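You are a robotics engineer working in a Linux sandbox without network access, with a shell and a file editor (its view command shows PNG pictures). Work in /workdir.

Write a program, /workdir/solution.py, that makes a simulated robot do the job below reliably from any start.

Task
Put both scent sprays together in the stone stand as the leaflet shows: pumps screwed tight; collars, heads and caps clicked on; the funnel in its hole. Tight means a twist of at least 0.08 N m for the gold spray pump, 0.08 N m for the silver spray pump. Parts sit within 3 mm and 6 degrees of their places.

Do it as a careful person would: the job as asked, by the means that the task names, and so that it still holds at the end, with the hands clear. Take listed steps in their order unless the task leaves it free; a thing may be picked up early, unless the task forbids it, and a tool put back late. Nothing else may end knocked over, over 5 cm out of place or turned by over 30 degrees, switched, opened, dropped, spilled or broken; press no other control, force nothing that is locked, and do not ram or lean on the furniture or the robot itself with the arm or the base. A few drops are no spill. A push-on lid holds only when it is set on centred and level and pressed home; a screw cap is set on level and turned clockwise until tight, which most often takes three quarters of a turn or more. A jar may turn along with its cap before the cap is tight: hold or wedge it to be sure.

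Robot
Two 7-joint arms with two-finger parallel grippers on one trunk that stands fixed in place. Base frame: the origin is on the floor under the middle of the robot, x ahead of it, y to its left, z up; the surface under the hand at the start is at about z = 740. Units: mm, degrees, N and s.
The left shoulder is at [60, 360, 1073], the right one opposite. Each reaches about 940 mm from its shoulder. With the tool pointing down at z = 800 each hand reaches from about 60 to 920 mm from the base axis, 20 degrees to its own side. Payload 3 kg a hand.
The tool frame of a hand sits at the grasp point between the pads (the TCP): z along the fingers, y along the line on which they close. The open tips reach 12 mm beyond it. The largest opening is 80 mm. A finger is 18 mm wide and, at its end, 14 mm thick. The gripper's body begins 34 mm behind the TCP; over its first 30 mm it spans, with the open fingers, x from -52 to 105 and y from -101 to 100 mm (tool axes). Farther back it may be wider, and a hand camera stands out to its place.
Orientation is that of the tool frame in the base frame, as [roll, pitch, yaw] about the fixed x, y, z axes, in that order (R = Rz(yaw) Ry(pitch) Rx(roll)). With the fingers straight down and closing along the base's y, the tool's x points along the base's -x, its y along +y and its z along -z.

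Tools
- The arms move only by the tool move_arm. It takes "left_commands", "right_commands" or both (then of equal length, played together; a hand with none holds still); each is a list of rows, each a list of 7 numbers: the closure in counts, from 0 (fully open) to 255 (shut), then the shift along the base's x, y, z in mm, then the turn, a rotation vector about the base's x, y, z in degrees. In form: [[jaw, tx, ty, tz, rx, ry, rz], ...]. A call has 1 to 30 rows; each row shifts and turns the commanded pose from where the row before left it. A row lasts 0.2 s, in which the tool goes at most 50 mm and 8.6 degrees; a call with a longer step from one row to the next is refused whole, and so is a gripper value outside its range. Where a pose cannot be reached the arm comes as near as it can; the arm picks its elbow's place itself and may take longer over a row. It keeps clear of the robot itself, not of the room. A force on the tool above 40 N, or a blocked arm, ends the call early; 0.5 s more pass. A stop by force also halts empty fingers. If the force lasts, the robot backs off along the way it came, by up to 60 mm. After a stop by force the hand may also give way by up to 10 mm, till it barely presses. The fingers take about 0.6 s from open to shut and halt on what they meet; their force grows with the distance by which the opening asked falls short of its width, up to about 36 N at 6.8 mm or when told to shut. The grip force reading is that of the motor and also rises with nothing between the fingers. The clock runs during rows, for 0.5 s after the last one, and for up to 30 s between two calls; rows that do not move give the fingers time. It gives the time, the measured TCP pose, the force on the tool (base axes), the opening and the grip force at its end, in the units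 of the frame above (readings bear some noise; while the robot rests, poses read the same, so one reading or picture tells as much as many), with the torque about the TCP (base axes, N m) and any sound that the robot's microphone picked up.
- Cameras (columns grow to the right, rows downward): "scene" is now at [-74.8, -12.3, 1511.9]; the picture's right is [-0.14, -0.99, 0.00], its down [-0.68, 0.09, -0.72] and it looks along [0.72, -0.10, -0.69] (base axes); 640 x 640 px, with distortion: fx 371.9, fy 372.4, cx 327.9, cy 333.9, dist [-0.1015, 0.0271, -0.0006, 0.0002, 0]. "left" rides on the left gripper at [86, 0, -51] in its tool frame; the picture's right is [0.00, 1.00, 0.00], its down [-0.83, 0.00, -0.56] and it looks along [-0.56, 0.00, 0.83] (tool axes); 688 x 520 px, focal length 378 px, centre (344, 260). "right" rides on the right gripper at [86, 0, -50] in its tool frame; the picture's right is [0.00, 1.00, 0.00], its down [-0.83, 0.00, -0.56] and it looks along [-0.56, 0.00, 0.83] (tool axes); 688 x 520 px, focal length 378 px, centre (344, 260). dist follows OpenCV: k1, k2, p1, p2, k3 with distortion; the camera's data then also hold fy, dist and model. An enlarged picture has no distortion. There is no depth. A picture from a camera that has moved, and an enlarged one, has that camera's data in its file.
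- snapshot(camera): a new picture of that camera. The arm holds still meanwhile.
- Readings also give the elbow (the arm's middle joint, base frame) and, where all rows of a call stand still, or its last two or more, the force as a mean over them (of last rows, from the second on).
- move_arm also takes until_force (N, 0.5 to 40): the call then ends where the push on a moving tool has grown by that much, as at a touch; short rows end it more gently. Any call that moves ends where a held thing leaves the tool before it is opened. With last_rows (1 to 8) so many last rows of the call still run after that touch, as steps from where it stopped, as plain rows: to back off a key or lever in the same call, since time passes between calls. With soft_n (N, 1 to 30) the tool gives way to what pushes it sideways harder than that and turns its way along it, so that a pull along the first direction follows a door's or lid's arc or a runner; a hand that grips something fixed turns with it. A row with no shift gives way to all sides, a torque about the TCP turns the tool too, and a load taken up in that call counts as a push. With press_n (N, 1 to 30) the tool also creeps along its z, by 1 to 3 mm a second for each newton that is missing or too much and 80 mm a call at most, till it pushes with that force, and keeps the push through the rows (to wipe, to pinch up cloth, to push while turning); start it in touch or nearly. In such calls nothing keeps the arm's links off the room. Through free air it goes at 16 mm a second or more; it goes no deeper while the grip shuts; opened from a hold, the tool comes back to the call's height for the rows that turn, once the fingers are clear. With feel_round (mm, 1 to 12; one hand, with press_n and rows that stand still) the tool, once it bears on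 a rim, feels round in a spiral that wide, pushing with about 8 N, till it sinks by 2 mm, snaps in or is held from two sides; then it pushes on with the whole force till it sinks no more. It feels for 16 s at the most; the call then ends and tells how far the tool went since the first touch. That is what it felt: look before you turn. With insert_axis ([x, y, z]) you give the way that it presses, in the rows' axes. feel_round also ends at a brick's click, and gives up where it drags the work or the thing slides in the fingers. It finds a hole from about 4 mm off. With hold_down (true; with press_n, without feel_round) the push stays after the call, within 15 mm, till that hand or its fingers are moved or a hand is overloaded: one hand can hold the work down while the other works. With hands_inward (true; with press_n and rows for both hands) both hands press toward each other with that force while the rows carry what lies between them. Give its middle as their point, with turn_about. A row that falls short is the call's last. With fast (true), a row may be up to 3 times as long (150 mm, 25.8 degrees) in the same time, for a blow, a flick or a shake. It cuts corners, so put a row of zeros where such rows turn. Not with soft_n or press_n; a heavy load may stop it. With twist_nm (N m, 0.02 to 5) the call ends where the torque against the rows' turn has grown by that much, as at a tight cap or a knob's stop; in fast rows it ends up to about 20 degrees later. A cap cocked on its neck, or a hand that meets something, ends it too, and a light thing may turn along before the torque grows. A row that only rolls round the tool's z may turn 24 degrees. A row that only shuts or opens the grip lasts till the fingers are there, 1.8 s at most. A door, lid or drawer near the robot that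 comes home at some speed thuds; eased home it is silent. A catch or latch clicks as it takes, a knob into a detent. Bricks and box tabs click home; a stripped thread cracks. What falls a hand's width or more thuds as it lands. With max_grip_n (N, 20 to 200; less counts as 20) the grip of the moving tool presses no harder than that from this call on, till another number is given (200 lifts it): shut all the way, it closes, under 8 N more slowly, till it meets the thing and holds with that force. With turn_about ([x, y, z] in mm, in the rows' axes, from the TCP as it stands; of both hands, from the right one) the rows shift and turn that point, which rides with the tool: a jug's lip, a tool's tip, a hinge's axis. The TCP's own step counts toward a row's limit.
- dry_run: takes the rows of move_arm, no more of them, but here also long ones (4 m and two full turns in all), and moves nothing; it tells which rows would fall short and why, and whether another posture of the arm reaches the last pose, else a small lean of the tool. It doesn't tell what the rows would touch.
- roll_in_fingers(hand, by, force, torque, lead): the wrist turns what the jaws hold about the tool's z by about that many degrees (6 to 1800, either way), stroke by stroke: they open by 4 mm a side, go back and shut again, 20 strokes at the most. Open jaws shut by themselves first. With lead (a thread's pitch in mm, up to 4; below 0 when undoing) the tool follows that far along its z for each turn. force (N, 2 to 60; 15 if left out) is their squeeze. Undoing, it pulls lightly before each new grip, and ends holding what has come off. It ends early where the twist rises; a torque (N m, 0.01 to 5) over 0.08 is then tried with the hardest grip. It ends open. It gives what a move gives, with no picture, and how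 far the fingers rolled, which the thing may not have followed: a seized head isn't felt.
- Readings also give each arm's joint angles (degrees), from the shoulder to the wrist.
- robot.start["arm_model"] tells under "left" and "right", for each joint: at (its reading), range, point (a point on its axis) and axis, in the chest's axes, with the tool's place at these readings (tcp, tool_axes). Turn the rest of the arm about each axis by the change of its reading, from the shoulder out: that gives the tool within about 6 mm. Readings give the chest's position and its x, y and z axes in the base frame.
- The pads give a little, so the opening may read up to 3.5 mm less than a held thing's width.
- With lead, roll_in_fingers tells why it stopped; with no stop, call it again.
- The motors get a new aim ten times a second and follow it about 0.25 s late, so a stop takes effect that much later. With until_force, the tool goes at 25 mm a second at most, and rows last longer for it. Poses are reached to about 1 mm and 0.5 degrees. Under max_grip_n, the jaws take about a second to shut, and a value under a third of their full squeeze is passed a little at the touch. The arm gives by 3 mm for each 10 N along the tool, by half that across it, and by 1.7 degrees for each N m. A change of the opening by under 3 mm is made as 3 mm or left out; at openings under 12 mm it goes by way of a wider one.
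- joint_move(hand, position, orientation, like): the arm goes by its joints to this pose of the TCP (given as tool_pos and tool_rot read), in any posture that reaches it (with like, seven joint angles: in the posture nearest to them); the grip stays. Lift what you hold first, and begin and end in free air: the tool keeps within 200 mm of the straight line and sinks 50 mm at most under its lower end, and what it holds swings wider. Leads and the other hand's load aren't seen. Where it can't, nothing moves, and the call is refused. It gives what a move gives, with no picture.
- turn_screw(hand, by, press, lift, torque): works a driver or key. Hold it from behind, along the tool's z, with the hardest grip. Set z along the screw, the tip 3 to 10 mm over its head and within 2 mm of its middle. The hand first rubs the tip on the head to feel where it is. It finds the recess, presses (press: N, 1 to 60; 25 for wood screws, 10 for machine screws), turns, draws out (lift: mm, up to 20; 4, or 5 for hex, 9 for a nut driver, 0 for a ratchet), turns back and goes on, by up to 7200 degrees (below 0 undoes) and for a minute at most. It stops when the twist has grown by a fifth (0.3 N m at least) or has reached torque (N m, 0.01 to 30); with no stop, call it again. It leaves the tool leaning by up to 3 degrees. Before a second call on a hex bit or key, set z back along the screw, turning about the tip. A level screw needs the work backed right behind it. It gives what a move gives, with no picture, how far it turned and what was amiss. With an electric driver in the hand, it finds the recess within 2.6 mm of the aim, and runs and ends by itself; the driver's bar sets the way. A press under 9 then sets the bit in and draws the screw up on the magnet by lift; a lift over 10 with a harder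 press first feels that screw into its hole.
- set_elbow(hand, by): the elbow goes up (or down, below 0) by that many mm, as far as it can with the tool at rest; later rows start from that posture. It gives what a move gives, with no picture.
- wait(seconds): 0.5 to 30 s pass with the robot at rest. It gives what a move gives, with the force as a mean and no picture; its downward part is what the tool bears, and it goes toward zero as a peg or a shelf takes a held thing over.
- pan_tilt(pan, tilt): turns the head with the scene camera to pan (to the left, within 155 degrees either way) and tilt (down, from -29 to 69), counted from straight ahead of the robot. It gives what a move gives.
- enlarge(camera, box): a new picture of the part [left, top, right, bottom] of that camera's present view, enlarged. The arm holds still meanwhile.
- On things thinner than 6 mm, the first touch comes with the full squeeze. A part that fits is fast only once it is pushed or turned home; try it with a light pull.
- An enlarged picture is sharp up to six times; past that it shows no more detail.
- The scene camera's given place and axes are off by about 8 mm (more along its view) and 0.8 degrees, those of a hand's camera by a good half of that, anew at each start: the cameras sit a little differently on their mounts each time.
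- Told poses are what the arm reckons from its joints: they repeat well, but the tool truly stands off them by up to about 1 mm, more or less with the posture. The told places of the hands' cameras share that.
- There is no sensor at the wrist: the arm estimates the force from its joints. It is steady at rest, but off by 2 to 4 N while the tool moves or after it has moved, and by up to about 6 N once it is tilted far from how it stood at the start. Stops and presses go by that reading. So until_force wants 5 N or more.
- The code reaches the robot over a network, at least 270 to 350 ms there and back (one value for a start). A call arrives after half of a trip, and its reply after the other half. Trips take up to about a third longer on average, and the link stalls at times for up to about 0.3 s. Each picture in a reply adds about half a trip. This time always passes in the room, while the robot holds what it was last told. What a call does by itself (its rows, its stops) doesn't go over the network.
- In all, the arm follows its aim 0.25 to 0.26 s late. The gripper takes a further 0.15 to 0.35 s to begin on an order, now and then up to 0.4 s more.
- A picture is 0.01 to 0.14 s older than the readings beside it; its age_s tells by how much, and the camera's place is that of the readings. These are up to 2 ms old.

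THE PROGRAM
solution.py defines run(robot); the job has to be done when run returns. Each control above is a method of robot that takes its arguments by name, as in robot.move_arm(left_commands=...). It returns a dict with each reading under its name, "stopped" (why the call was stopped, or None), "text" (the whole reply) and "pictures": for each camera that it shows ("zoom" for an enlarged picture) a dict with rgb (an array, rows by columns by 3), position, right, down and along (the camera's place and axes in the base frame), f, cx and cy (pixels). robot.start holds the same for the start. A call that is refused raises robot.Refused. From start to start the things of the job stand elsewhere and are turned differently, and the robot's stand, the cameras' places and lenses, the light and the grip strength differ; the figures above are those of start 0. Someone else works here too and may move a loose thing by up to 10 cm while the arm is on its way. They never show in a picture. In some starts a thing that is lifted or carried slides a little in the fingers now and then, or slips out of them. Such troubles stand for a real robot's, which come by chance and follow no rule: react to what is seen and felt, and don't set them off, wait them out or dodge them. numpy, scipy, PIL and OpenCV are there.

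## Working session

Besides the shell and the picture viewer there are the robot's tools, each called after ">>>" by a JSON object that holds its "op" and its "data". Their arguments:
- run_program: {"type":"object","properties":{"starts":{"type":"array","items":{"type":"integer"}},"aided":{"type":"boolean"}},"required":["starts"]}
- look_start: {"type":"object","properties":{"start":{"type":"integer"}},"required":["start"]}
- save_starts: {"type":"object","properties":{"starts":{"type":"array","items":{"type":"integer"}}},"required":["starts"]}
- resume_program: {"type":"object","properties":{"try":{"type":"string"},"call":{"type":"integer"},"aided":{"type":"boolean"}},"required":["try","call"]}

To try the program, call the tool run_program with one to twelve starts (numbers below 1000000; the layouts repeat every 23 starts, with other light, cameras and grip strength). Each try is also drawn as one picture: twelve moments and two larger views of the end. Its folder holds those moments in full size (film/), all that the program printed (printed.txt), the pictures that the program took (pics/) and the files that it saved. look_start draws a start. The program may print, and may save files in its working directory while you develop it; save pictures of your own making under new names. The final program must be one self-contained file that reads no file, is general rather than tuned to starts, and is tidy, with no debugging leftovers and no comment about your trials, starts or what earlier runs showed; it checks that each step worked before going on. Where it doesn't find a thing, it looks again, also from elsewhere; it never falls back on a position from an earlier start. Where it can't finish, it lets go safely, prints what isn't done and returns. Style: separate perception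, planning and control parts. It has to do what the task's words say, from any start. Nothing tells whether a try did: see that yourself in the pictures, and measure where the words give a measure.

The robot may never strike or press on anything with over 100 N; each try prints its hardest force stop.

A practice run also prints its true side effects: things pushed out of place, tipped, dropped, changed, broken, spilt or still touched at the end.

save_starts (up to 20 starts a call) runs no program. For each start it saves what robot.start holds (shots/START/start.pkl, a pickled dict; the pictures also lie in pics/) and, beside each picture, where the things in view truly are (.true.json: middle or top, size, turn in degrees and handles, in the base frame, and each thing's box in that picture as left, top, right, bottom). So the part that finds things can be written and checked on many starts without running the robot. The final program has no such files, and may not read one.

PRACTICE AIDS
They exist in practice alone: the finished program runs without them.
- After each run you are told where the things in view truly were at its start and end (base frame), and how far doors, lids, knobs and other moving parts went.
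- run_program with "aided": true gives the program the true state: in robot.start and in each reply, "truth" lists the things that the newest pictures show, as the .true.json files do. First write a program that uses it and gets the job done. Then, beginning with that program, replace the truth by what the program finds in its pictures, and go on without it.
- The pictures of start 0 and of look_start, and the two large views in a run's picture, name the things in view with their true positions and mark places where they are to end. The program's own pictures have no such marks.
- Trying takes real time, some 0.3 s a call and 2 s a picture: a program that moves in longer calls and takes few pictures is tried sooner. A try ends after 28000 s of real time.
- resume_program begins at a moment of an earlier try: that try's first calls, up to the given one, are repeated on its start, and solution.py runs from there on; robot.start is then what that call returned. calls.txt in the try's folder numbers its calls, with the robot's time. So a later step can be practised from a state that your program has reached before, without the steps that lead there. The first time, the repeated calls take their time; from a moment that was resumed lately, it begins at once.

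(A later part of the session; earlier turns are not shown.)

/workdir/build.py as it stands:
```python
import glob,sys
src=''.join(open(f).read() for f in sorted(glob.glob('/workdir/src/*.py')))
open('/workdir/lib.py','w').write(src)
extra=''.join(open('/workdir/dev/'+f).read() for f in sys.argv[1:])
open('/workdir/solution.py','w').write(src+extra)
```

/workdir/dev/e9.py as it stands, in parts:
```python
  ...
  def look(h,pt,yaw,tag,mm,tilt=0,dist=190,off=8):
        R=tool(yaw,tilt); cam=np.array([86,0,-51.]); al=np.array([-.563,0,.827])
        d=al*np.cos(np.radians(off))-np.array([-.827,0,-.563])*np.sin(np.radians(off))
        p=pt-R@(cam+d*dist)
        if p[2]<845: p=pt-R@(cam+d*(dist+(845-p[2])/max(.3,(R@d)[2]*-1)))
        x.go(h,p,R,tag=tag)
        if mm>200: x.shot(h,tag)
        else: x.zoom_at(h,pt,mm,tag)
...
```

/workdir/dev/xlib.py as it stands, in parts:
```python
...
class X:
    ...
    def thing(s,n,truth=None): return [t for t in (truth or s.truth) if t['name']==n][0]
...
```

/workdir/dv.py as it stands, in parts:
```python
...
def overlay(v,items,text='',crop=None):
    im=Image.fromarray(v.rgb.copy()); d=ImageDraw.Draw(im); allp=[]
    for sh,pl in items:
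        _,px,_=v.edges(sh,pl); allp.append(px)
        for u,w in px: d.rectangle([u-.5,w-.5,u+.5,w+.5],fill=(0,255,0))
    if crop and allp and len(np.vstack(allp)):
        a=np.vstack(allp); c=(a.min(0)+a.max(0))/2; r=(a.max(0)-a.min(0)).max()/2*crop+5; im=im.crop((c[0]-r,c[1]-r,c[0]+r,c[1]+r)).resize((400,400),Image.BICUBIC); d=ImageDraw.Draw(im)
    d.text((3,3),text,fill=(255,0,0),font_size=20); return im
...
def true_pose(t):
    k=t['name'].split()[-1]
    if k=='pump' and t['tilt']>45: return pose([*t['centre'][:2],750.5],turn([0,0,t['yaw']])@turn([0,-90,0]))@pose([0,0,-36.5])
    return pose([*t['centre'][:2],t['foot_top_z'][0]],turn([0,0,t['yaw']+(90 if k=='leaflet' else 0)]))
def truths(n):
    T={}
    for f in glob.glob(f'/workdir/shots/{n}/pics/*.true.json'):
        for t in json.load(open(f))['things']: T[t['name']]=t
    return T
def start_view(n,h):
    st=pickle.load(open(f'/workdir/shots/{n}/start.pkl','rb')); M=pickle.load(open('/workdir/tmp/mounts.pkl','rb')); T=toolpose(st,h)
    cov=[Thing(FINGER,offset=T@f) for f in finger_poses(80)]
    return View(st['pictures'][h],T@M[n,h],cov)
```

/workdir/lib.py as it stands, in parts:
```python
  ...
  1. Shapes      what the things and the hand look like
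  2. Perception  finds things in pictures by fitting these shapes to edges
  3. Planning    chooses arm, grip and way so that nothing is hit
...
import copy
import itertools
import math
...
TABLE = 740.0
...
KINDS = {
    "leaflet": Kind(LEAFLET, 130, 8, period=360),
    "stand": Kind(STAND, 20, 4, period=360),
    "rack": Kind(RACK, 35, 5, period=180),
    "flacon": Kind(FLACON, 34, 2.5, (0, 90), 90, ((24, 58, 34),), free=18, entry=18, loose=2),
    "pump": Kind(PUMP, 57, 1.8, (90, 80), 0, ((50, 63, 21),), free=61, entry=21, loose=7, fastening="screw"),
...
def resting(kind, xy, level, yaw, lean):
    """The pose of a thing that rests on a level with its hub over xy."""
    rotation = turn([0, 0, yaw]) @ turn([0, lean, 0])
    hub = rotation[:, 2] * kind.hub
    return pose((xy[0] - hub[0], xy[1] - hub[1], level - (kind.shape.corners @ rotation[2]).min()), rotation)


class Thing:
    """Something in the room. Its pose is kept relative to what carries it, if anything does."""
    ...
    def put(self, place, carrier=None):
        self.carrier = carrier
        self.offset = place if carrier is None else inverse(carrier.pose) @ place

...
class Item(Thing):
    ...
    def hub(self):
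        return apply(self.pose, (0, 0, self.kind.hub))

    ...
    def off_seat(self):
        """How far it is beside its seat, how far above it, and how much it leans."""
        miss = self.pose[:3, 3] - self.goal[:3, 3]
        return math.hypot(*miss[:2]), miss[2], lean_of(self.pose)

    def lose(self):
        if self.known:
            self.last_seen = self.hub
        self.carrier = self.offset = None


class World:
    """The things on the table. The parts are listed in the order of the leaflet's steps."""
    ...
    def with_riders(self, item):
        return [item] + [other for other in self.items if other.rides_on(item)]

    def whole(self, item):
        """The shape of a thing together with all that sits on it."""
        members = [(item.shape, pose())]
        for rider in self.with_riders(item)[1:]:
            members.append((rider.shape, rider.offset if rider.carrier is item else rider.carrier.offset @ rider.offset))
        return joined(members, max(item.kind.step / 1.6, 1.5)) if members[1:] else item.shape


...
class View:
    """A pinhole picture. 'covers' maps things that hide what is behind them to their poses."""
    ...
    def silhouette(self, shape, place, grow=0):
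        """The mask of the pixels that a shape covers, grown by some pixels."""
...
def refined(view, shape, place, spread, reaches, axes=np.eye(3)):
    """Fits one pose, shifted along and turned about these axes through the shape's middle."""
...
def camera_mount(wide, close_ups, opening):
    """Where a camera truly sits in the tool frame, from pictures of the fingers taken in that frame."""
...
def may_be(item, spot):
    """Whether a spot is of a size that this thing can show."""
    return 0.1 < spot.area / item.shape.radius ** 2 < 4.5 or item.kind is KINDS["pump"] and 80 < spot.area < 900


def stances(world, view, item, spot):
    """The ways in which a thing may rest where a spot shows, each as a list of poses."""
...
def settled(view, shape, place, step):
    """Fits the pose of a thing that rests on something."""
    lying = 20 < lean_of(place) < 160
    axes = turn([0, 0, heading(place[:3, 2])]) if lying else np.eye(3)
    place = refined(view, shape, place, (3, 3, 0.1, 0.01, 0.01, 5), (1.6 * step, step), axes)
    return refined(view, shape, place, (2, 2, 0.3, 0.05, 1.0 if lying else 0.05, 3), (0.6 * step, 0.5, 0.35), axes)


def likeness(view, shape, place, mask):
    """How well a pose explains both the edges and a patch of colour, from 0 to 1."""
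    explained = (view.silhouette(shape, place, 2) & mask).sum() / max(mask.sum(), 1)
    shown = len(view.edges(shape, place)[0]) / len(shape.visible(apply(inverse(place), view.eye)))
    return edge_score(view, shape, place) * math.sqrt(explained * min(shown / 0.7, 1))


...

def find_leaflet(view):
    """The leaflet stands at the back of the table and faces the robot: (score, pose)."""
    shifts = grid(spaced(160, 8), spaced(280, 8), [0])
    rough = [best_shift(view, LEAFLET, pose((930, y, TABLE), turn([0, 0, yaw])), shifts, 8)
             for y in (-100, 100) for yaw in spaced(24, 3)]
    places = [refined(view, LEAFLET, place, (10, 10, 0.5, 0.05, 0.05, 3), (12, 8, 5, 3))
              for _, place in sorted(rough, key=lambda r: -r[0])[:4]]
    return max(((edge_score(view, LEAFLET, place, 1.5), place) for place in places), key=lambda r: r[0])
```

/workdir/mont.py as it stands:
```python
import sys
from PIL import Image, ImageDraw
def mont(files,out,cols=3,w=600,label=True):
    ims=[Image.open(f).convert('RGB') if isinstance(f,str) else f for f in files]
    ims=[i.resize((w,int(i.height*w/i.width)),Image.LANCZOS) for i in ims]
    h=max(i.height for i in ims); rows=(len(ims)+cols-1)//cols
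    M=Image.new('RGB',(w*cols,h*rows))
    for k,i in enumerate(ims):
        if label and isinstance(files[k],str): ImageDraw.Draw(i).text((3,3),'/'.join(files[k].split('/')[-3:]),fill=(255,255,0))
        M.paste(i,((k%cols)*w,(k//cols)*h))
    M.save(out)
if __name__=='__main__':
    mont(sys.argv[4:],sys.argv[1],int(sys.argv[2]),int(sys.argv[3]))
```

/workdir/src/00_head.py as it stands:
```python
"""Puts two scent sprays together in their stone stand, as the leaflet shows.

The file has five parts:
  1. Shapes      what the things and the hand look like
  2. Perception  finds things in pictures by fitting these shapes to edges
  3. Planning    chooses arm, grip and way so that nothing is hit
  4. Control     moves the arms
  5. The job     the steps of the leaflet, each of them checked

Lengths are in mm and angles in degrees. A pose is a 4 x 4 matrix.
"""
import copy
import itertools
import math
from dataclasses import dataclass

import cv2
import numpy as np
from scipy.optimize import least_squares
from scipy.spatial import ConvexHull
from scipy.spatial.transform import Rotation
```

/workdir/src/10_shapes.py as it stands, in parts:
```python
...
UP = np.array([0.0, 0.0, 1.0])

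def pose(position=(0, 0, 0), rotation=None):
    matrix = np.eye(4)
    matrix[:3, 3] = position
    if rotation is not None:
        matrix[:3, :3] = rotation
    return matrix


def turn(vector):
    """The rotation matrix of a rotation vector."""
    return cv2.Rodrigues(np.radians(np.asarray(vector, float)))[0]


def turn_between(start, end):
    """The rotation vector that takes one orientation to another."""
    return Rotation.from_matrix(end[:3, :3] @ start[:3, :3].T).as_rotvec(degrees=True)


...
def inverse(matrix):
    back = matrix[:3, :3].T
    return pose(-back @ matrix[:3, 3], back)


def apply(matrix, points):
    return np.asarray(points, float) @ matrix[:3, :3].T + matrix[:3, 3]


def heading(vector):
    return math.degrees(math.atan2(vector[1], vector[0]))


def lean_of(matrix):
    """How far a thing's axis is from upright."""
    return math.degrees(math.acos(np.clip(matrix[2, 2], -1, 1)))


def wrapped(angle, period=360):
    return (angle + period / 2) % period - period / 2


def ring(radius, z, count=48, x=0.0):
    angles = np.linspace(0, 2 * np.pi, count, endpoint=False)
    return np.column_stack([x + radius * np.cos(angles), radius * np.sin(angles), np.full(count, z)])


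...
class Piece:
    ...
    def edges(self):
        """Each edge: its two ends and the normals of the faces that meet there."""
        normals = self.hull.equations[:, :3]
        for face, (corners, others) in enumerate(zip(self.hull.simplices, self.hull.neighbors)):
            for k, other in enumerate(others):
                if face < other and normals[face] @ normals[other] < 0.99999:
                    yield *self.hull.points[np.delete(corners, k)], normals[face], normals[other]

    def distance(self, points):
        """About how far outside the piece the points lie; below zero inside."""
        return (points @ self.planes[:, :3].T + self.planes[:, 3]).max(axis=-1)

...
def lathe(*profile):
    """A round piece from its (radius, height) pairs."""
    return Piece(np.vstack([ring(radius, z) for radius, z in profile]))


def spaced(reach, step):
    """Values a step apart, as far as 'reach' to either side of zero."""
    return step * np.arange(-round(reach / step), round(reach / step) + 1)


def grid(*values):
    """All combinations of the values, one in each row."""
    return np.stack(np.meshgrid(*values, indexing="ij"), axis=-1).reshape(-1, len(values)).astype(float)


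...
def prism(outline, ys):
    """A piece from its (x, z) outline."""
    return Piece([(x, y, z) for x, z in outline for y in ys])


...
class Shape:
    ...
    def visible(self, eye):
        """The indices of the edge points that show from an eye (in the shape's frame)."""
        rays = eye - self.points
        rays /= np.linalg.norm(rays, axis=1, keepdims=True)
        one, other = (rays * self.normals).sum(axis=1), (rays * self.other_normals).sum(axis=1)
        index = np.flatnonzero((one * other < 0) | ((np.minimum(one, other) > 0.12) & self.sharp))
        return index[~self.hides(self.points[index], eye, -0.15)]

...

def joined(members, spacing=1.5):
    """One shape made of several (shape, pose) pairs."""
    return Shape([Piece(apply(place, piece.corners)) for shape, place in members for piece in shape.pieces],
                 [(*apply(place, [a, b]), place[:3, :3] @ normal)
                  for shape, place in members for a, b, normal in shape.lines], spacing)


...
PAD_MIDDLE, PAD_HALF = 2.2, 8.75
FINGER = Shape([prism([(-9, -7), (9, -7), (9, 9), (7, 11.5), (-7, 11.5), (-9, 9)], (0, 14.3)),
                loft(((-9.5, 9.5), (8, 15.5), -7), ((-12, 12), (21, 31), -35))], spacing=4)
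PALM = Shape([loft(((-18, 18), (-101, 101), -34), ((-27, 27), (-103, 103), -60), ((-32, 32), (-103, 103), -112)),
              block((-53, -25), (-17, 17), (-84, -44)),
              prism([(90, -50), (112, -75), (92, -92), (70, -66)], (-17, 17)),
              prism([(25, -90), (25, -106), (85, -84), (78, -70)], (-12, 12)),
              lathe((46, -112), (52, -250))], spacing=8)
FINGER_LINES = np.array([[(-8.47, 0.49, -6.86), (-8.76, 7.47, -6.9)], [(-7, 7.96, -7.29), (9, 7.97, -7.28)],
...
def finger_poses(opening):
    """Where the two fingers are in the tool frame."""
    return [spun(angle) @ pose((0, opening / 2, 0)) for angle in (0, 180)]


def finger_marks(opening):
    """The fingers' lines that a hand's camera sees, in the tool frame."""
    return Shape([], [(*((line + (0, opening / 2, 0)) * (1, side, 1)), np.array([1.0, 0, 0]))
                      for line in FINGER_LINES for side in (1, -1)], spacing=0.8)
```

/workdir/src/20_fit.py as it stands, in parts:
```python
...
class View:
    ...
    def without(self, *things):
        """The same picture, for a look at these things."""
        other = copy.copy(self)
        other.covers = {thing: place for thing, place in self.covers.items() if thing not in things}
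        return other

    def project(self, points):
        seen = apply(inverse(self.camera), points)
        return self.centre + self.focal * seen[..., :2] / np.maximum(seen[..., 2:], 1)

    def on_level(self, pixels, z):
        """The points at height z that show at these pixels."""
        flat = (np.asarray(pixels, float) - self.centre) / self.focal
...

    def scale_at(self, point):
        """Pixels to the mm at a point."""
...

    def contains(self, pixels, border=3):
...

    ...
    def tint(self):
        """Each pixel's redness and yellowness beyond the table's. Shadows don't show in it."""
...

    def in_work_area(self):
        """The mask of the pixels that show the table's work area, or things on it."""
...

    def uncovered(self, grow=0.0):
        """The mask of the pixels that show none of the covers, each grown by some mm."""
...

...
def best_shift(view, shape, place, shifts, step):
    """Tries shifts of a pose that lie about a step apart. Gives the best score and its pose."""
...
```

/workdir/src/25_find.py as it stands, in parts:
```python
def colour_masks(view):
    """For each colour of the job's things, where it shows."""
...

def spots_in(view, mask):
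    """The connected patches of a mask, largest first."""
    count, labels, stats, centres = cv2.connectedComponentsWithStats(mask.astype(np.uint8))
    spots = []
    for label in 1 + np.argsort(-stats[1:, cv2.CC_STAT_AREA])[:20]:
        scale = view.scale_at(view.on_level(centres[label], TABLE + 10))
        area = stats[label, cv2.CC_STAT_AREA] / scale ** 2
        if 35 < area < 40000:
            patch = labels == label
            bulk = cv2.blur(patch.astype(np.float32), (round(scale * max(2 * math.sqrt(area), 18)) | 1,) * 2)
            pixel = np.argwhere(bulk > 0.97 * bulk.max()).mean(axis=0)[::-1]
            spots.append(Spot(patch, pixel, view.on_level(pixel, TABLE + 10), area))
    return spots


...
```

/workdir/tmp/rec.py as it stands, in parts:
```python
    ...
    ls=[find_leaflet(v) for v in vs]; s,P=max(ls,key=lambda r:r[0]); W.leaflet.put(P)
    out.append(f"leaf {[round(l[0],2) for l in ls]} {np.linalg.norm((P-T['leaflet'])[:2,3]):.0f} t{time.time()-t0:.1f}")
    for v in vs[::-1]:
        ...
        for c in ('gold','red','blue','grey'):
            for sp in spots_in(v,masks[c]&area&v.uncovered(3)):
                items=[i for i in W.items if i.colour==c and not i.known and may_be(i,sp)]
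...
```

View /workdir/tmp/m.png

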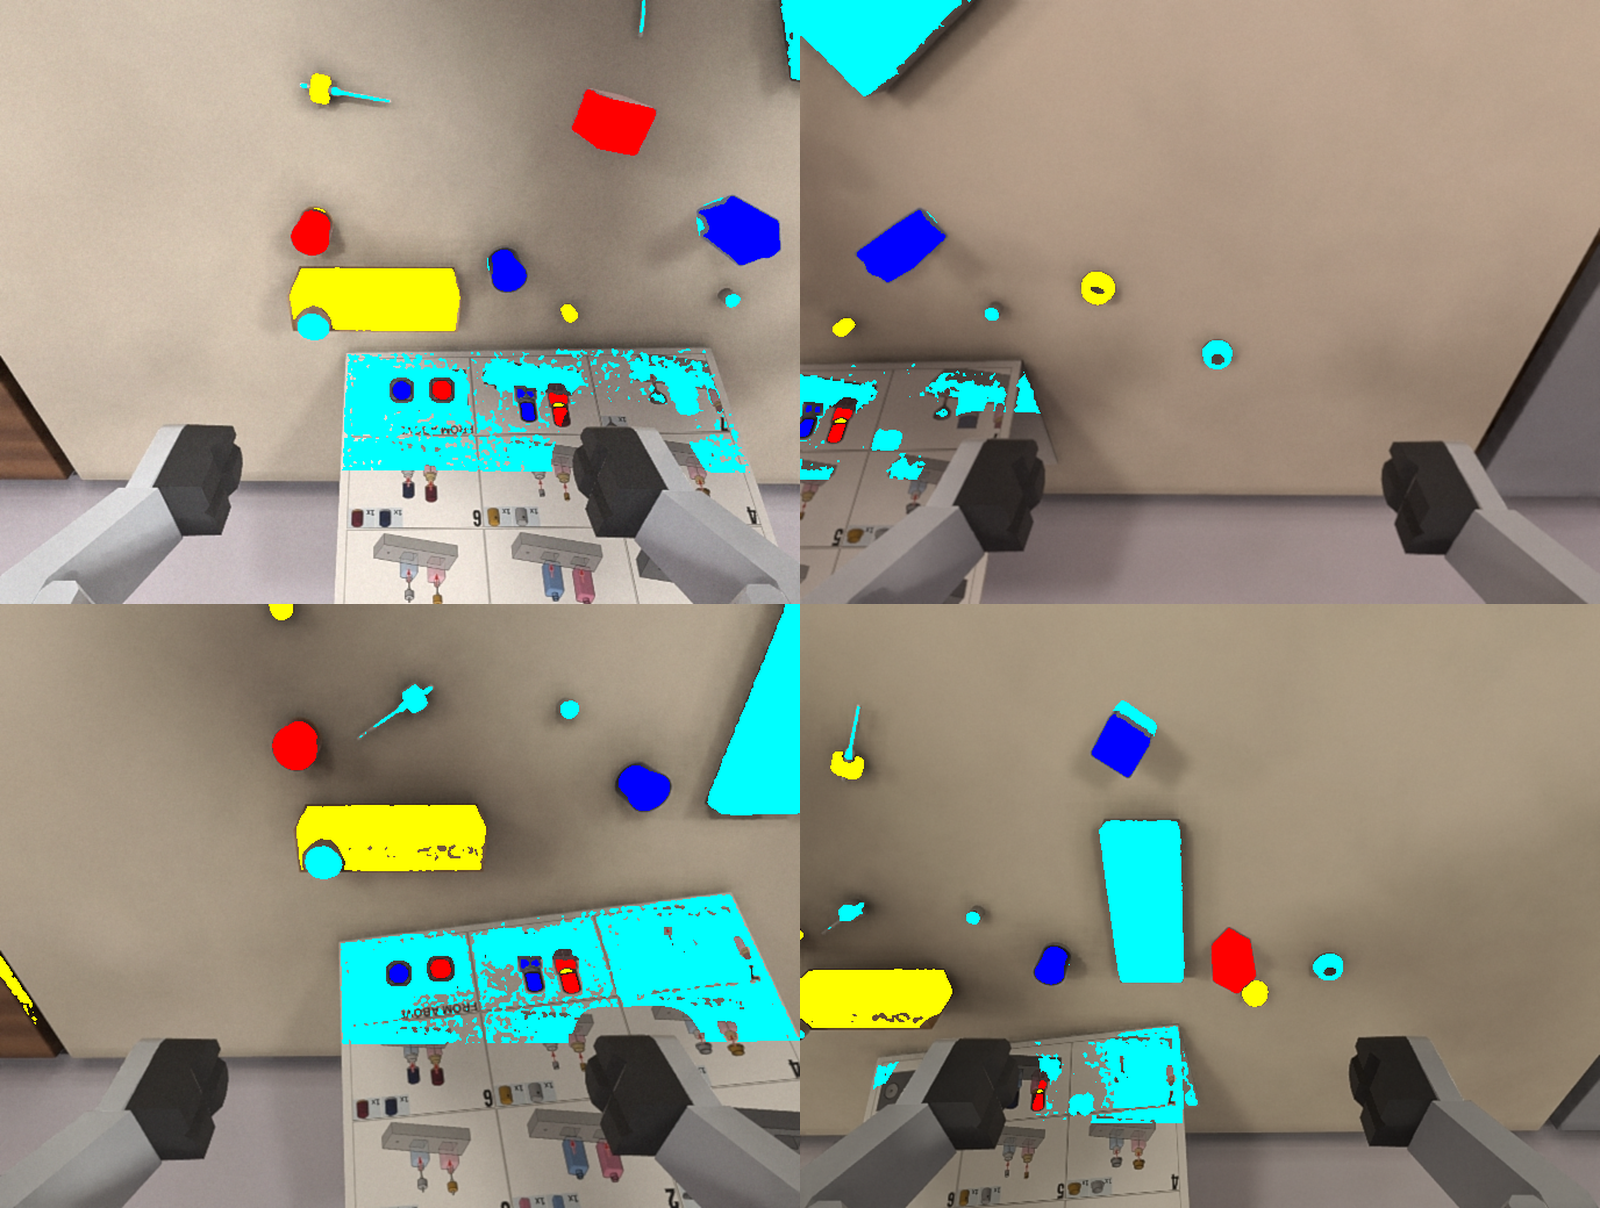

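```bash
cd /workdir && python3 - <<'E'
s=open('/workdir/src/25_find.py').read()
s=s.replace('''def spots_in(view, mask):
    """The connected patches of a mask, largest first."""
    count, labels, stats, centres = cv2.connectedComponentsWithStats(mask.astype(np.uint8))
    spots = []
    for label in 1 + np.argsort(-stats[1:, cv2.CC_STAT_AREA])[:20]:
        scale = view.scale_at(view.on_level(centres[label], TABLE + 10))
        area = stats[label, cv2.CC_STAT_AREA] / scale ** 2
        if 35 < area < 40000:
            patch = labels == label
            bulk = cv2.blur(patch.astype(np.float32), (round(scale * max(2 * math.sqrt(area), 18)) | 1,) * 2)
''','''def spots_in(world, view, colour):
    """The patches of a colour that lie wholly in a picture, largest first."""
    bearers = [item for item in (world.stand, world.rack) if item.colour != colour]
    mask = colour_masks(view)[colour] & view.in_work_area() & view.without(*bearers).uncovered(3)
    _, labels, stats, centres = cv2.connectedComponentsWithStats(mask.astype(np.uint8))
    spots = []
    for label in 1 + np.argsort(-stats[1:, cv2.CC_STAT_AREA])[:20]:
        scale = view.scale_at(view.on_level(centres[label], TABLE + 10))
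        area = stats[label, cv2.CC_STAT_AREA] / scale ** 2
        if area > 35 and view.contains(np.cumsum(stats[label, :4].reshape(2, 2), axis=0), 0).all():
            patch = labels == label
            width = round(scale * max(2 * math.sqrt(area), 18)) | 1
            bulk = cv2.blur(patch.astype(np.float32), (width, width), borderType=cv2.BORDER_CONSTANT)
''')
open('/workdir/src/25_find.py','w').write(s)
s=open('/workdir/tmp/rec.py').read()
s=s.replace("spots_in(v,masks[c]&area&v.uncovered(3))","spots_in(W,v,c)").replace("(P-T['leaflet'])","(P-T.get('leaflet',P+99))")
open('/workdir/tmp/rec.py','w').write(s)
E
python3 build.py; export OMP_NUM_THREADS=1 OPENBLAS_NUM_THREADS=1; python3 tmp/rec.py 0 1 2 3 4 5 6 7 8 9 > tmp/a.txt & python3 tmp/rec.py 10 11 12 13 14 15 16 17 18 19 > tmp/b.txt; wait; cat tmp/a.txt tmp/b.txt
```

```text
0 ['leaf [0.6, 0.75] 1 t1.7', 'silver collar 0.63 e4 l0 a721'] MISSING [('stone stand', [458.0, 128.0]), ('silver pump', [510.0, -67.0])] 7.4
1 ['leaf [0.75, 0.64] 140 t1.6', 'REJ gold pump 0.22 e558 l80 a1499', 'gold collar 0.34 e447 l107 a66', 'silver collar 0.64 e4 l0 a867'] MISSING [] 8.7
2 ['leaf [0.76, 0.65] 140 t1.7', 'REJ gold head 0.29 e253 l90 a61', 'silver pump 0.54 e13 l80 a394', 'silver head 0.33 e340 l90 a53', 'REJ silver collar 0.18 e471 l107 a66', 'gold collar 0.81 e15 l180 a757'] MISSING [('stone stand', [420.0, 17.0]), ('gold pump', [533.0, -142.0])] 8.0
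3 ['leaf [0.74, 0.78] 3 t1.7', 'gold head 0.67 e16 l180 a334', 'blue flacon 0.64 e24 l90 a2321', 'silver collar 0.69 e15 l180 a648'] MISSING [('gold pump', [630.0, -94.0]), ('silver pump', [490.0, -73.0])] 8.1
4 ['leaf [0.75, 0.63] 140 t1.7', 'gold collar 0.32 e433 l107 a46', 'silver pump 0.49 e15 l80 a474', 'gold pump 0.30 e174 l80 a753', 'gold head 0.64 e82 l90 a379', 'blue flacon 0.74 e23 l90 a2630'] MISSING [('stone stand', [455.0, 39.0])] 7.6
5 ['leaf [0.71, 0.79] 140 t1.6', 'gold pump 0.60 e6 l90 a437', 'gold collar 0.47 e520 l180 a43', 'pink flacon 0.69 e22 l89 a2456', 'silver pump 0.47 e11 l80 a263'] MISSING [] 7.4
6 ['leaf [0.68, 0.75] 1 t1.6', 'pink flacon 0.66 e17 l90 a2863', 'blue flacon 0.63 e20 l90 a2789'] MISSING [] 7.5
7 ['leaf [0.74, 0.68] 140 t1.8', 'blue flacon 0.66 e25 l90 a2294'] MISSING [('stone stand', [508.0, 64.0])] 7.9
8 ['leaf [0.73, 0.62] 140 t1.7', 'gold pump 0.34 e793 l90 a261', 'gold collar 0.34 e463 l107 a66', 'blue cap 0.64 e37 l180 a397', 'gold head 0.68 e209 l90 a345', 'blue flacon 0.77 e22 l91 a2296', 'stone stand 0.65 e5 l0 a12926', 'silver collar 0.65 e6 l0 a663', 'silver head 0.56 e5 l0 a148'] MISSING [] 6.9
9 ['leaf [0.78, 0.7] 1 t1.6', 'gold collar 0.45 e400 l0 a126'] MISSING [('silver collar', [537.0, 135.0])] 8.5
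10 ['leaf [0.53, 0.77] 2 t1.7', 'gold head 0.32 e567 l90 a37'] MISSING [] 7.4
11 ['leaf [0.65, 0.64] 140 t1.6', 'gold collar 0.43 e454 l180 a76', 'REJ gold head 0.25 e797 l90 a112', 'REJ gold head 0.28 e289 l90 a56', 'REJ gold head 0.30 e807 l90 a58', 'blue flacon 0.70 e21 l90 a1603'] MISSING [] 7.0
12 ['leaf [0.71, 0.57] 140 t1.7', 'REJ gold head 0.28 e222 l90 a106', 'blue flacon 0.66 e22 l90 a2146', 'silver pump 0.39 e116 l80 a222'] MISSING [] 9.1
13 ['leaf [0.64, 0.78] 140 t1.6', 'gold head 0.65 e14 l90 a305', 'gold collar 0.31 e433 l107 a61'] MISSING [] 8.0
14 ['leaf [0.68, 0.77] 140 t1.7', 'gold pump 0.65 e9 l80 a476', 'REJ gold head 0.29 e849 l90 a382', 'REJ gold head 0.28 e880 l90 a431', 'gold head 0.33 e829 l90 a301', 'REJ gold collar 0.24 e871 l107 a192', 'silver collar 0.31 e458 l107 a39'] MISSING [] 8.3
15 ['leaf [0.8, 0.66] 140 t1.7', 'REJ gold collar 0.26 e937 l107 a131', 'gold collar 0.47 e191 l180 a113'] MISSING [('blue cap', [506.0, 114.0])] 7.7
16 ['leaf [0.77, 0.62] 140 t1.7', 'gold pump 0.33 e838 l80 a443', 'REJ gold head 0.29 e851 l90 a314', 'gold head 0.32 e849 l90 a169', 'REJ gold collar 0.23 e920 l0 a132', 'REJ gold collar 0.30 e456 l107 a71', 'gold collar 0.32 e395 l107 a62'] MISSING [('silver pump', [541.0, -177.0])] 8.7
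17 ['leaf [0.77, 0.44] 140 t1.7', 'gold head 0.32 e929 l90 a297', 'silver pump 0.50 e9 l80 a400', 'silver head 0.56 e17 l180 a122', 'pink flacon 0.66 e20 l90 a2602'] MISSING [] 6.7
18 ['leaf [0.75, 0.62] 140 t1.7', 'gold head 0.66 e137 l90 a352', 'gold collar 0.35 e464 l180 a199', 'gold pump 0.31 e243 l90 a115', 'silver collar 0.31 e401 l107 a78', 'pink flacon 0.70 e23 l90 a2540'] MISSING [] 8.6
19 ['leaf [0.77, 0.65] 2 t1.7', 'gold collar 0.78 e15 l180 a886'] MISSING [('stone stand', [511.0, 151.0])] 7.3
```

```bash
cd /workdir && cat > tmp/rec2.py <<'E'
import sys; sys.path.insert(0,'.')
from dv import *
NM={'gold spray pump':'gold pump','silver spray pump':'silver pump','gold spray head':'gold head','silver spray head':'silver head','red flacon cap':'red cap','blue flacon cap':'blue cap','little funnel':'funnel','scent spray leaflet':'leaflet'}
ims=[]
for n,h,name in ((7,'left','blue flacon'),(5,'left','pink flacon'),(2,'left','gold collar'),(3,'left','gold head'),(4,'left','silver pump'),(3,'left','silver collar')):
    T={NM.get(k,k):true_pose(t) for k,t in truths(n).items()}; W=World(); v=start_view(n,h); area=v.in_work_area(); v.table_tint=np.median(v.tint()[area&v.uncovered()],0)
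    it=[i for i in W.items if i.name==name][0]; c=v.project(apply(T[name],(0,0,it.kind.hub)))
    sp=min(spots_in(W,v,it.colour),key=lambda s:np.linalg.norm(s.pixel-c)); print(name,sp.pixel-c,v.scale_at(T[name][:3,3]))
    step=it.kind.step; o=spaced(4+.25*it.shape.radius,step); sh=grid(o,o,[0])
    P=settled(v,it.shape,T[name],step); ims.append(overlay(v,[(it.shape,P)],f'true {likeness(v,it.shape,P,sp.mask):.2f}',1.3))
    k=0
    for poses in stances(W,v,it,sp):
        r=sorted((best_shift(v,it.shape,p,sh,step) for p in poses),key=lambda r:-r[0])[:3]
        s,P=max(((likeness(v,it.shape,P,sp.mask),P) for P in [settled(v,it.shape,p,step) for _,p in r]),key=lambda r:r[0]); k+=1
        ims.append(overlay(v,[(it.shape,P)],f'{lean_of(P):.0f} {r[0][0]:.2f} {s:.2f}',1.3))
    ims+=[Image.new('RGB',(400,400))]*(3-k)
mont(ims,'tmp/m.png',8,245)
E
python3 tmp/rec2.py
```

```text
blue flacon [2.3  2.39] 0.7820030816331123
pink flacon [-3.81 -0.03] 1.0166012384434022
gold collar [ 0.63 -0.38] 1.0089532449878882
gold head [2.85 0.95] 0.7186379950663864
silver pump [-1.84  0.44] 0.9254723335518258
silver collar [ 1.75 -0.78] 0.9961672166234846
```

View /workdir/tmp/m.png

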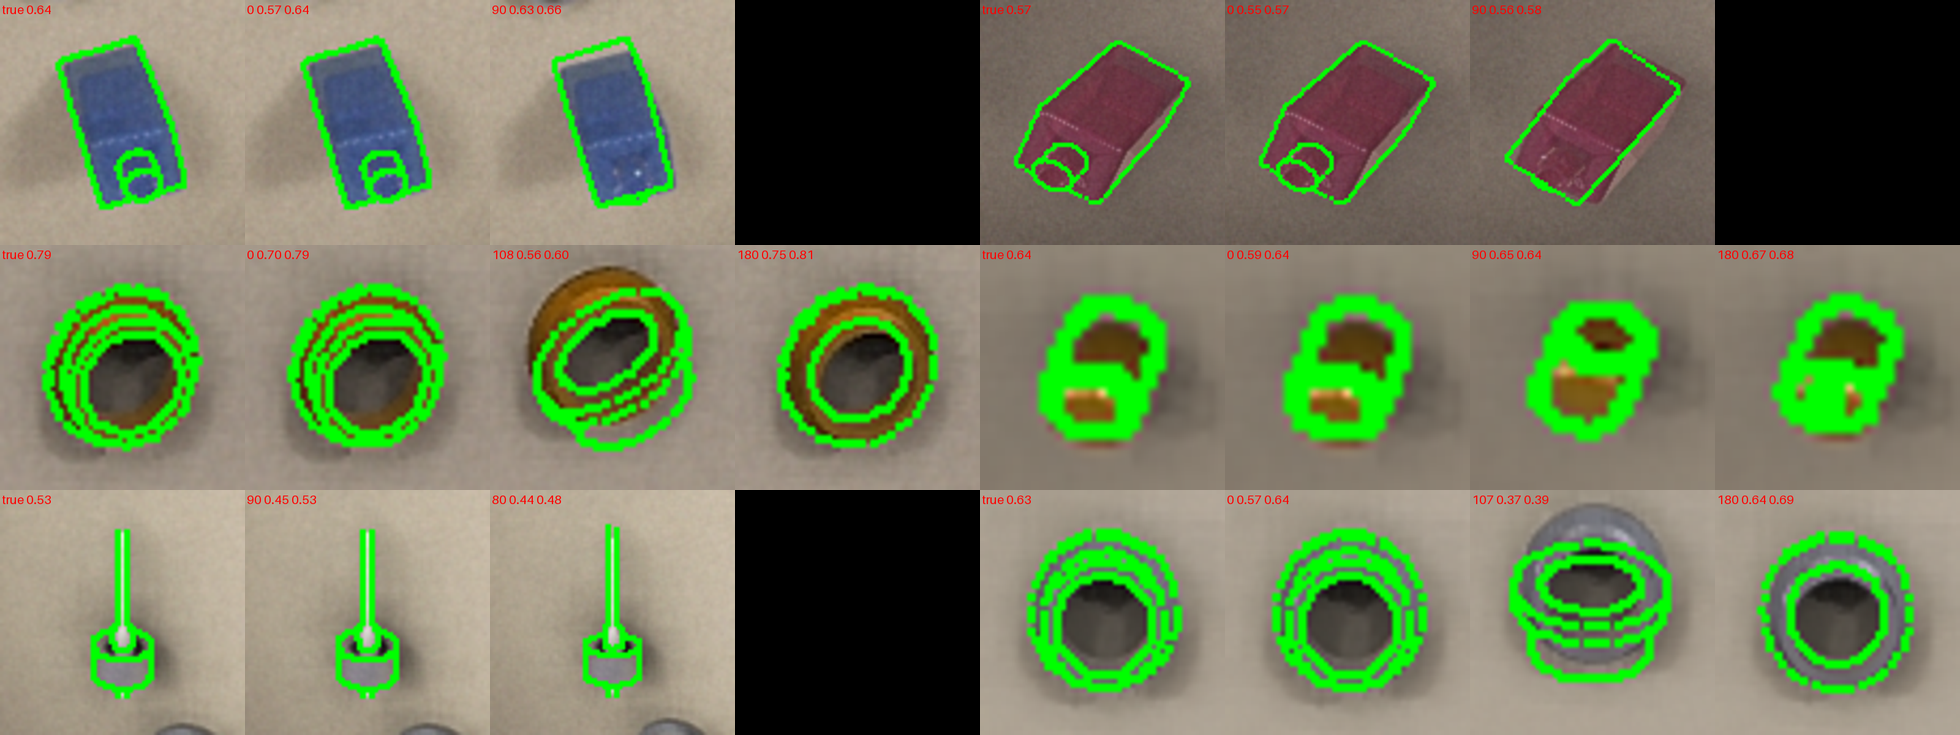

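```bash
cd /workdir && python3 - <<'E'
s=open('/workdir/src/10_shapes.py').read()
s=s.replace('''def joined(members''','''def skin(pieces, spacing):
    """Points about a spacing apart all over the surface of some pieces."""
    points = []
    for piece in pieces:
        for corners in piece.hull.points[piece.hull.simplices]:
            shares = grid(*[np.linspace(0, 1, 2 + int(np.ptp(corners, axis=0).max() / spacing * 2))] * 2)
            points.append(corners[0] + shares[shares.sum(axis=1) < 1.001] @ (corners[1:] - corners[0]))
    points = np.vstack(points)
    _, first = np.unique((points / spacing).round(), axis=0, return_index=True)
    return np.vstack([points[first]] + [piece.corners for piece in pieces if len(piece.corners) < 20])


def joined(members''')
s=s.replace('''              prism([(25, -90), (25, -106), (85, -84), (78, -70)], (-12, 12)),
              lathe((46, -112), (52, -250))], spacing=8)''','''              prism([(25, -90), (25, -106), (85, -84), (78, -70)], (-12, 12))], spacing=20)''')
open('/workdir/src/10_shapes.py','w').write(s)
s=open('/workdir/src/25_find.py').read()
a=s.index('def likeness('); b=s.index('def find_leaflet')
s=s[:a]+'''def likeness(view, shape, place, spot):
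    """How well a pose explains both the edges and a patch of colour, from 0 to 1, and how many edges it has."""
    explained = (view.silhouette(shape, place, 2) & spot.mask).sum() / spot.mask.sum()
    shown = len(view.edges(shape, place)[0])
    shown_share = shown / len(shape.visible(apply(inverse(place), view.eye)))
    return edge_score(view, shape, place) * explained * math.sqrt(min(shown_share / 0.7, 1)), shown


def recognise(world, view, items, spot):
    """Which of these things a spot shows and how it lies: (likeness, thing, pose)."""
    found = [(0.0, None, None)]
    for item in items:
        step, shape = item.kind.step, world.whole(item)
        offsets = spaced(4 + 0.25 * item.shape.radius, step)
        shifts = grid(offsets, offsets, [0])
        results = []
        for poses in stances(world, view, item, spot):
            rough = sorted((best_shift(view, shape, place, shifts, step) for place in poses), key=lambda r: -r[0])
            places = [settled(view, shape, place, step) for _, place in rough[:3]]
            results += [(*likeness(view, shape, place, spot), place) for place in places]
        score, _, place = max(results, key=lambda r: (r[0] - 0.2) * r[1] ** 0.3)
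        found.append((score, item, place))
    return max(found, key=lambda r: r[0])


'''+s[b:]
open('/workdir/src/25_find.py','w').write(s)
E
cat > src/27_camera.py <<'E'
SURE = 0.36     # a fit with a score over this is believed


class Camera:
    """A hand's camera. What it finds goes into the world."""

    def __init__(self, arm, world):
        self.arm, self.world = arm, world
        self.lens = arm.robot.start["pictures"][arm.side]
        axes = Rotation.from_matrix(np.column_stack([self.lens[key] for key in ("right", "down", "along")]))
        self.mount = inverse(arm.pose) @ pose(self.lens["position"], axes.as_matrix())
        self.table_tint = (0, 0)

    def picture(self, points=None):
        """The whole picture, or the part of it that shows these points, enlarged."""
        if points is None:
            return self.arm.robot.snapshot(camera=self.arm.side)["pictures"][self.arm.side]
        wide = View(self.lens, self.arm.pose @ self.mount)
        pixels = wide.project(points)
        size = wide.size * np.clip((np.ptp(pixels, axis=0) / wide.size).max(), 1 / 6, 0.9)
        corner = np.clip((pixels.min(axis=0) + pixels.max(axis=0) - size) / 2, 0, wide.size - size)
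        box = [int(value) for value in (*corner, *(corner + size))]
        return self.arm.robot.enlarge(camera=self.arm.side, box=box)["pictures"]["zoom"]

    def view(self, points=None):
        covers = self.arm.hand() + self.world.known()
        return View(self.picture(points), self.arm.pose @ self.mount, covers, self.table_tint)

    def view_of(self, points, margin):
        corners = grid(*zip(np.min(points, axis=0) - margin, np.max(points, axis=0) + margin))
        return self.view((corners + np.mean(corners, axis=0) * 0.2) / 1.2)

    def calibrate(self):
        """Learns from the open fingers where the camera truly sits. Tells whether that worked."""
        wide = View(self.picture(), self.mount)
        marks = finger_marks(self.arm.opening).points
        close_ups = [View(self.picture(apply(self.arm.pose, grid((-14, 14), (y - 14, y + 14), (-22, 14)))), self.mount)
                     for y in (marks[:, 1].min() + 17, marks[:, 1].max() - 17)]
        mount, score = camera_mount(wide, close_ups, self.arm.opening)
        if score > 0.55:
            self.mount = mount
        return score > 0.55

    def overview(self):
        """A look from high up, which also shows the table's colour and the leaflet."""
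        view = self.view()
        if not self.world.leaflet.known:
            score, place = find_leaflet(view)
            if score > 0.55:
                self.world.leaflet.put(place)
                view.covers[self.world.leaflet] = place
        view.table_tint = (0, 0)
        self.table_tint = view.table_tint = np.median(view.tint()[view.in_work_area() & view.uncovered()], axis=0)
        return view

    def scan(self, view):
        """Forgets the things that a wide view shows to be gone, and looks for all that are missing."""
        for item in self.world.known():
            if item.carrier is None and item.colour and self.is_gone(view, item):
                view = view.without(*self.world.with_riders(item))
                item.lose()
        for colour in ("red", "blue", "gold", "grey"):
            for spot in spots_in(self.world, view, colour)[:8]:
                items = [item for item in self.world.items
                         if item.colour == colour and item.offset is None and may_be(item, spot)]
                if items and self.identify(items, spot):
                    view.covers.update({item: item.pose for item in self.world.known()})

    def is_gone(self, view, item):
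        view = view.without(*self.world.with_riders(item))
        points, _, _ = view.edges(item.shape, item.pose, 3)
        in_sight = len(points) > 0.75 * len(item.shape.visible(apply(inverse(item.pose), view.eye)))
        if not in_sight or view.scale_at(item.hub) < 0.8:
            return False
        filled = colour_masks(view)[item.colour][view.silhouette(item.shape, item.pose)].mean()
        return filled < 0.08 or edge_score(view, item.shape, item.pose, 2.5) < 0.25

    def identify(self, items, spot):
        """Takes a close look at a spot and tells whether it is one of these things."""
        view = self.view_of([spot.point], 0.9 * max(item.shape.radius for item in items) + 28)
        spots = spots_in(self.world, view, items[0].colour)
        spots = [other for other in spots if math.dist(other.point, spot.point) < 25 and other.area > spot.area / 3]
        if not spots:
            return False
        score, item, place = recognise(self.world, view, items, spots[0])
        if score > SURE:
            item.put(place)
        return score > SURE

    def track(self, item, view=None):
        """Measures a resting thing anew. Gives how far it was off, or None if it isn't there."""
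        shape, step = self.world.whole(item), item.kind.step
        view = (view or self.view_of(apply(item.pose, shape.corners), 12)).without(*self.world.with_riders(item))
        offsets = spaced(4 * step, step / 2)
        places = [settled(view, shape, start, step / 2) for start in
                  (item.pose, best_shift(view, shape, item.pose, grid(offsets, offsets, [0]), step / 2)[1])]
        score, place = max(((edge_score(view, shape, place), place) for place in places), key=lambda r: r[0])
        if score < SURE:
            return None
        before = item.hub
        item.put(place, item.carrier)
        return math.dist(before, item.hub)

    def measure_held(self, part, view):
        """Measures how a part lies between the fingers, where it may have slid or turned."""
        view, axes, step = view.without(part), self.arm.pose[:3, :3], part.kind.step / 2
        offsets = spaced(10, step)
        shifts = grid(offsets, [0], offsets) @ axes.T
        turned = [self.arm.pose @ pose(rotation=turn([0, angle, 0])) @ part.offset
                  for angle in spaced(24, 100 * step / part.shape.radius)]
        rough = max((best_shift(view, part.shape, place, shifts, step) for place in turned), key=lambda r: r[0])[1]
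        places = [refined(view, part.shape, start, (2, 0.2, 2, 0.3, 4, 0.3), (2 * step, step, 0.5, 0.3, 0.3), axes)
                  for start in (part.pose, rough)]
        score, place = max(((edge_score(view, part.shape, place), place) for place in places), key=lambda r: r[0])
        if score > SURE:
            part.put(place, self.arm)
        return score > SURE

    def measure_seated(self, part, view):
        """Measures a part that should be on its seat, or on the way down to it."""
        view, step = view.without(part), part.kind.step / 2
        shifts = grid(spaced(2, step), spaced(2, step), spaced(part.kind.entry, step))
        start = pose(part.goal[:3, 3] + (0, 0, part.kind.entry / 2), part.goal[:3, :3])
        starts = [part.goal, best_shift(view, part.shape, start, shifts, step)[1]]
        places = [refined(view, part.shape, start, (0.4, 0.4, 3, 1.5, 1.5, 1), (3 * step, step, 0.5, 0.3, 0.3))
                  for start in starts]
        score, place = max(((edge_score(view, part.shape, place), place) for place in places), key=lambda r: r[0])
        if score > SURE:
            part.put(place, part.base)
        return score > SURE


E
cat > src/30_plan.py <<'E'
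# =============================================================================
# 3. Planning
# =============================================================================
# The fingers always close along a level line, so five numbers give a hand's pose: x, y, z, yaw
# and tilt. At yaw 0 the camera is on the robot's side; a tilt over 0 lowers the camera.

DOWN = np.diag([-1.0, 1.0, -1.0])
YAWS = np.arange(0.0, 360.0, 15.0)
FINGER_SKIN, PALM_SKIN = skin(FINGER.pieces, 4.5), skin(PALM.pieces, 11)
BALL = 62 * np.vstack([ring(0.7, -0.7, 8), ring(0.97, -0.25, 12), -UP])
EYE = np.array([86.0, 0.0, -51.0])


def hand_axes(yaw, tilt):
    return Rotation.from_euler("yz", np.stack([-tilt, yaw], axis=-1), degrees=True).as_matrix() @ DOWN


def hand_pose(spec):
    return pose(spec[:3], hand_axes(spec[3], spec[4]))


def raised(spec, by):
    return spec + (0, 0, by, 0, 0)


class Reach:
    """What an arm can reach, roughly. Only a dry run tells for sure."""

    def __init__(self, side):
        self.sign = 1 if side == "left" else -1
        self.shoulder = np.array([60.0, 360.0 * self.sign, 1073.0])

    def twist(self, specs):
        """How far the last joint is from the middle of its range."""
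        bearing = np.degrees(np.arctan2(specs[..., 1] - self.shoulder[1], specs[..., 0] - self.shoulder[0]))
        return wrapped(specs[..., 3] - bearing + 45 * self.sign), bearing - 45 * self.sign

    def unwound(self, specs):
        """The same poses, with yaws between which the last joint can turn."""
        specs = np.array(specs, float)
        specs[..., 3] = sum(self.twist(specs))
        return specs

    def joints(self, specs):
        """The places of the hand's root and of the wrist."""
        along = hand_axes(specs[:, 3], specs[:, 4])[:, :, 2]
        root = specs[:, :3] - 207 * along
        inward = self.shoulder - root
        inward -= along * (inward * along).sum(axis=1, keepdims=True)
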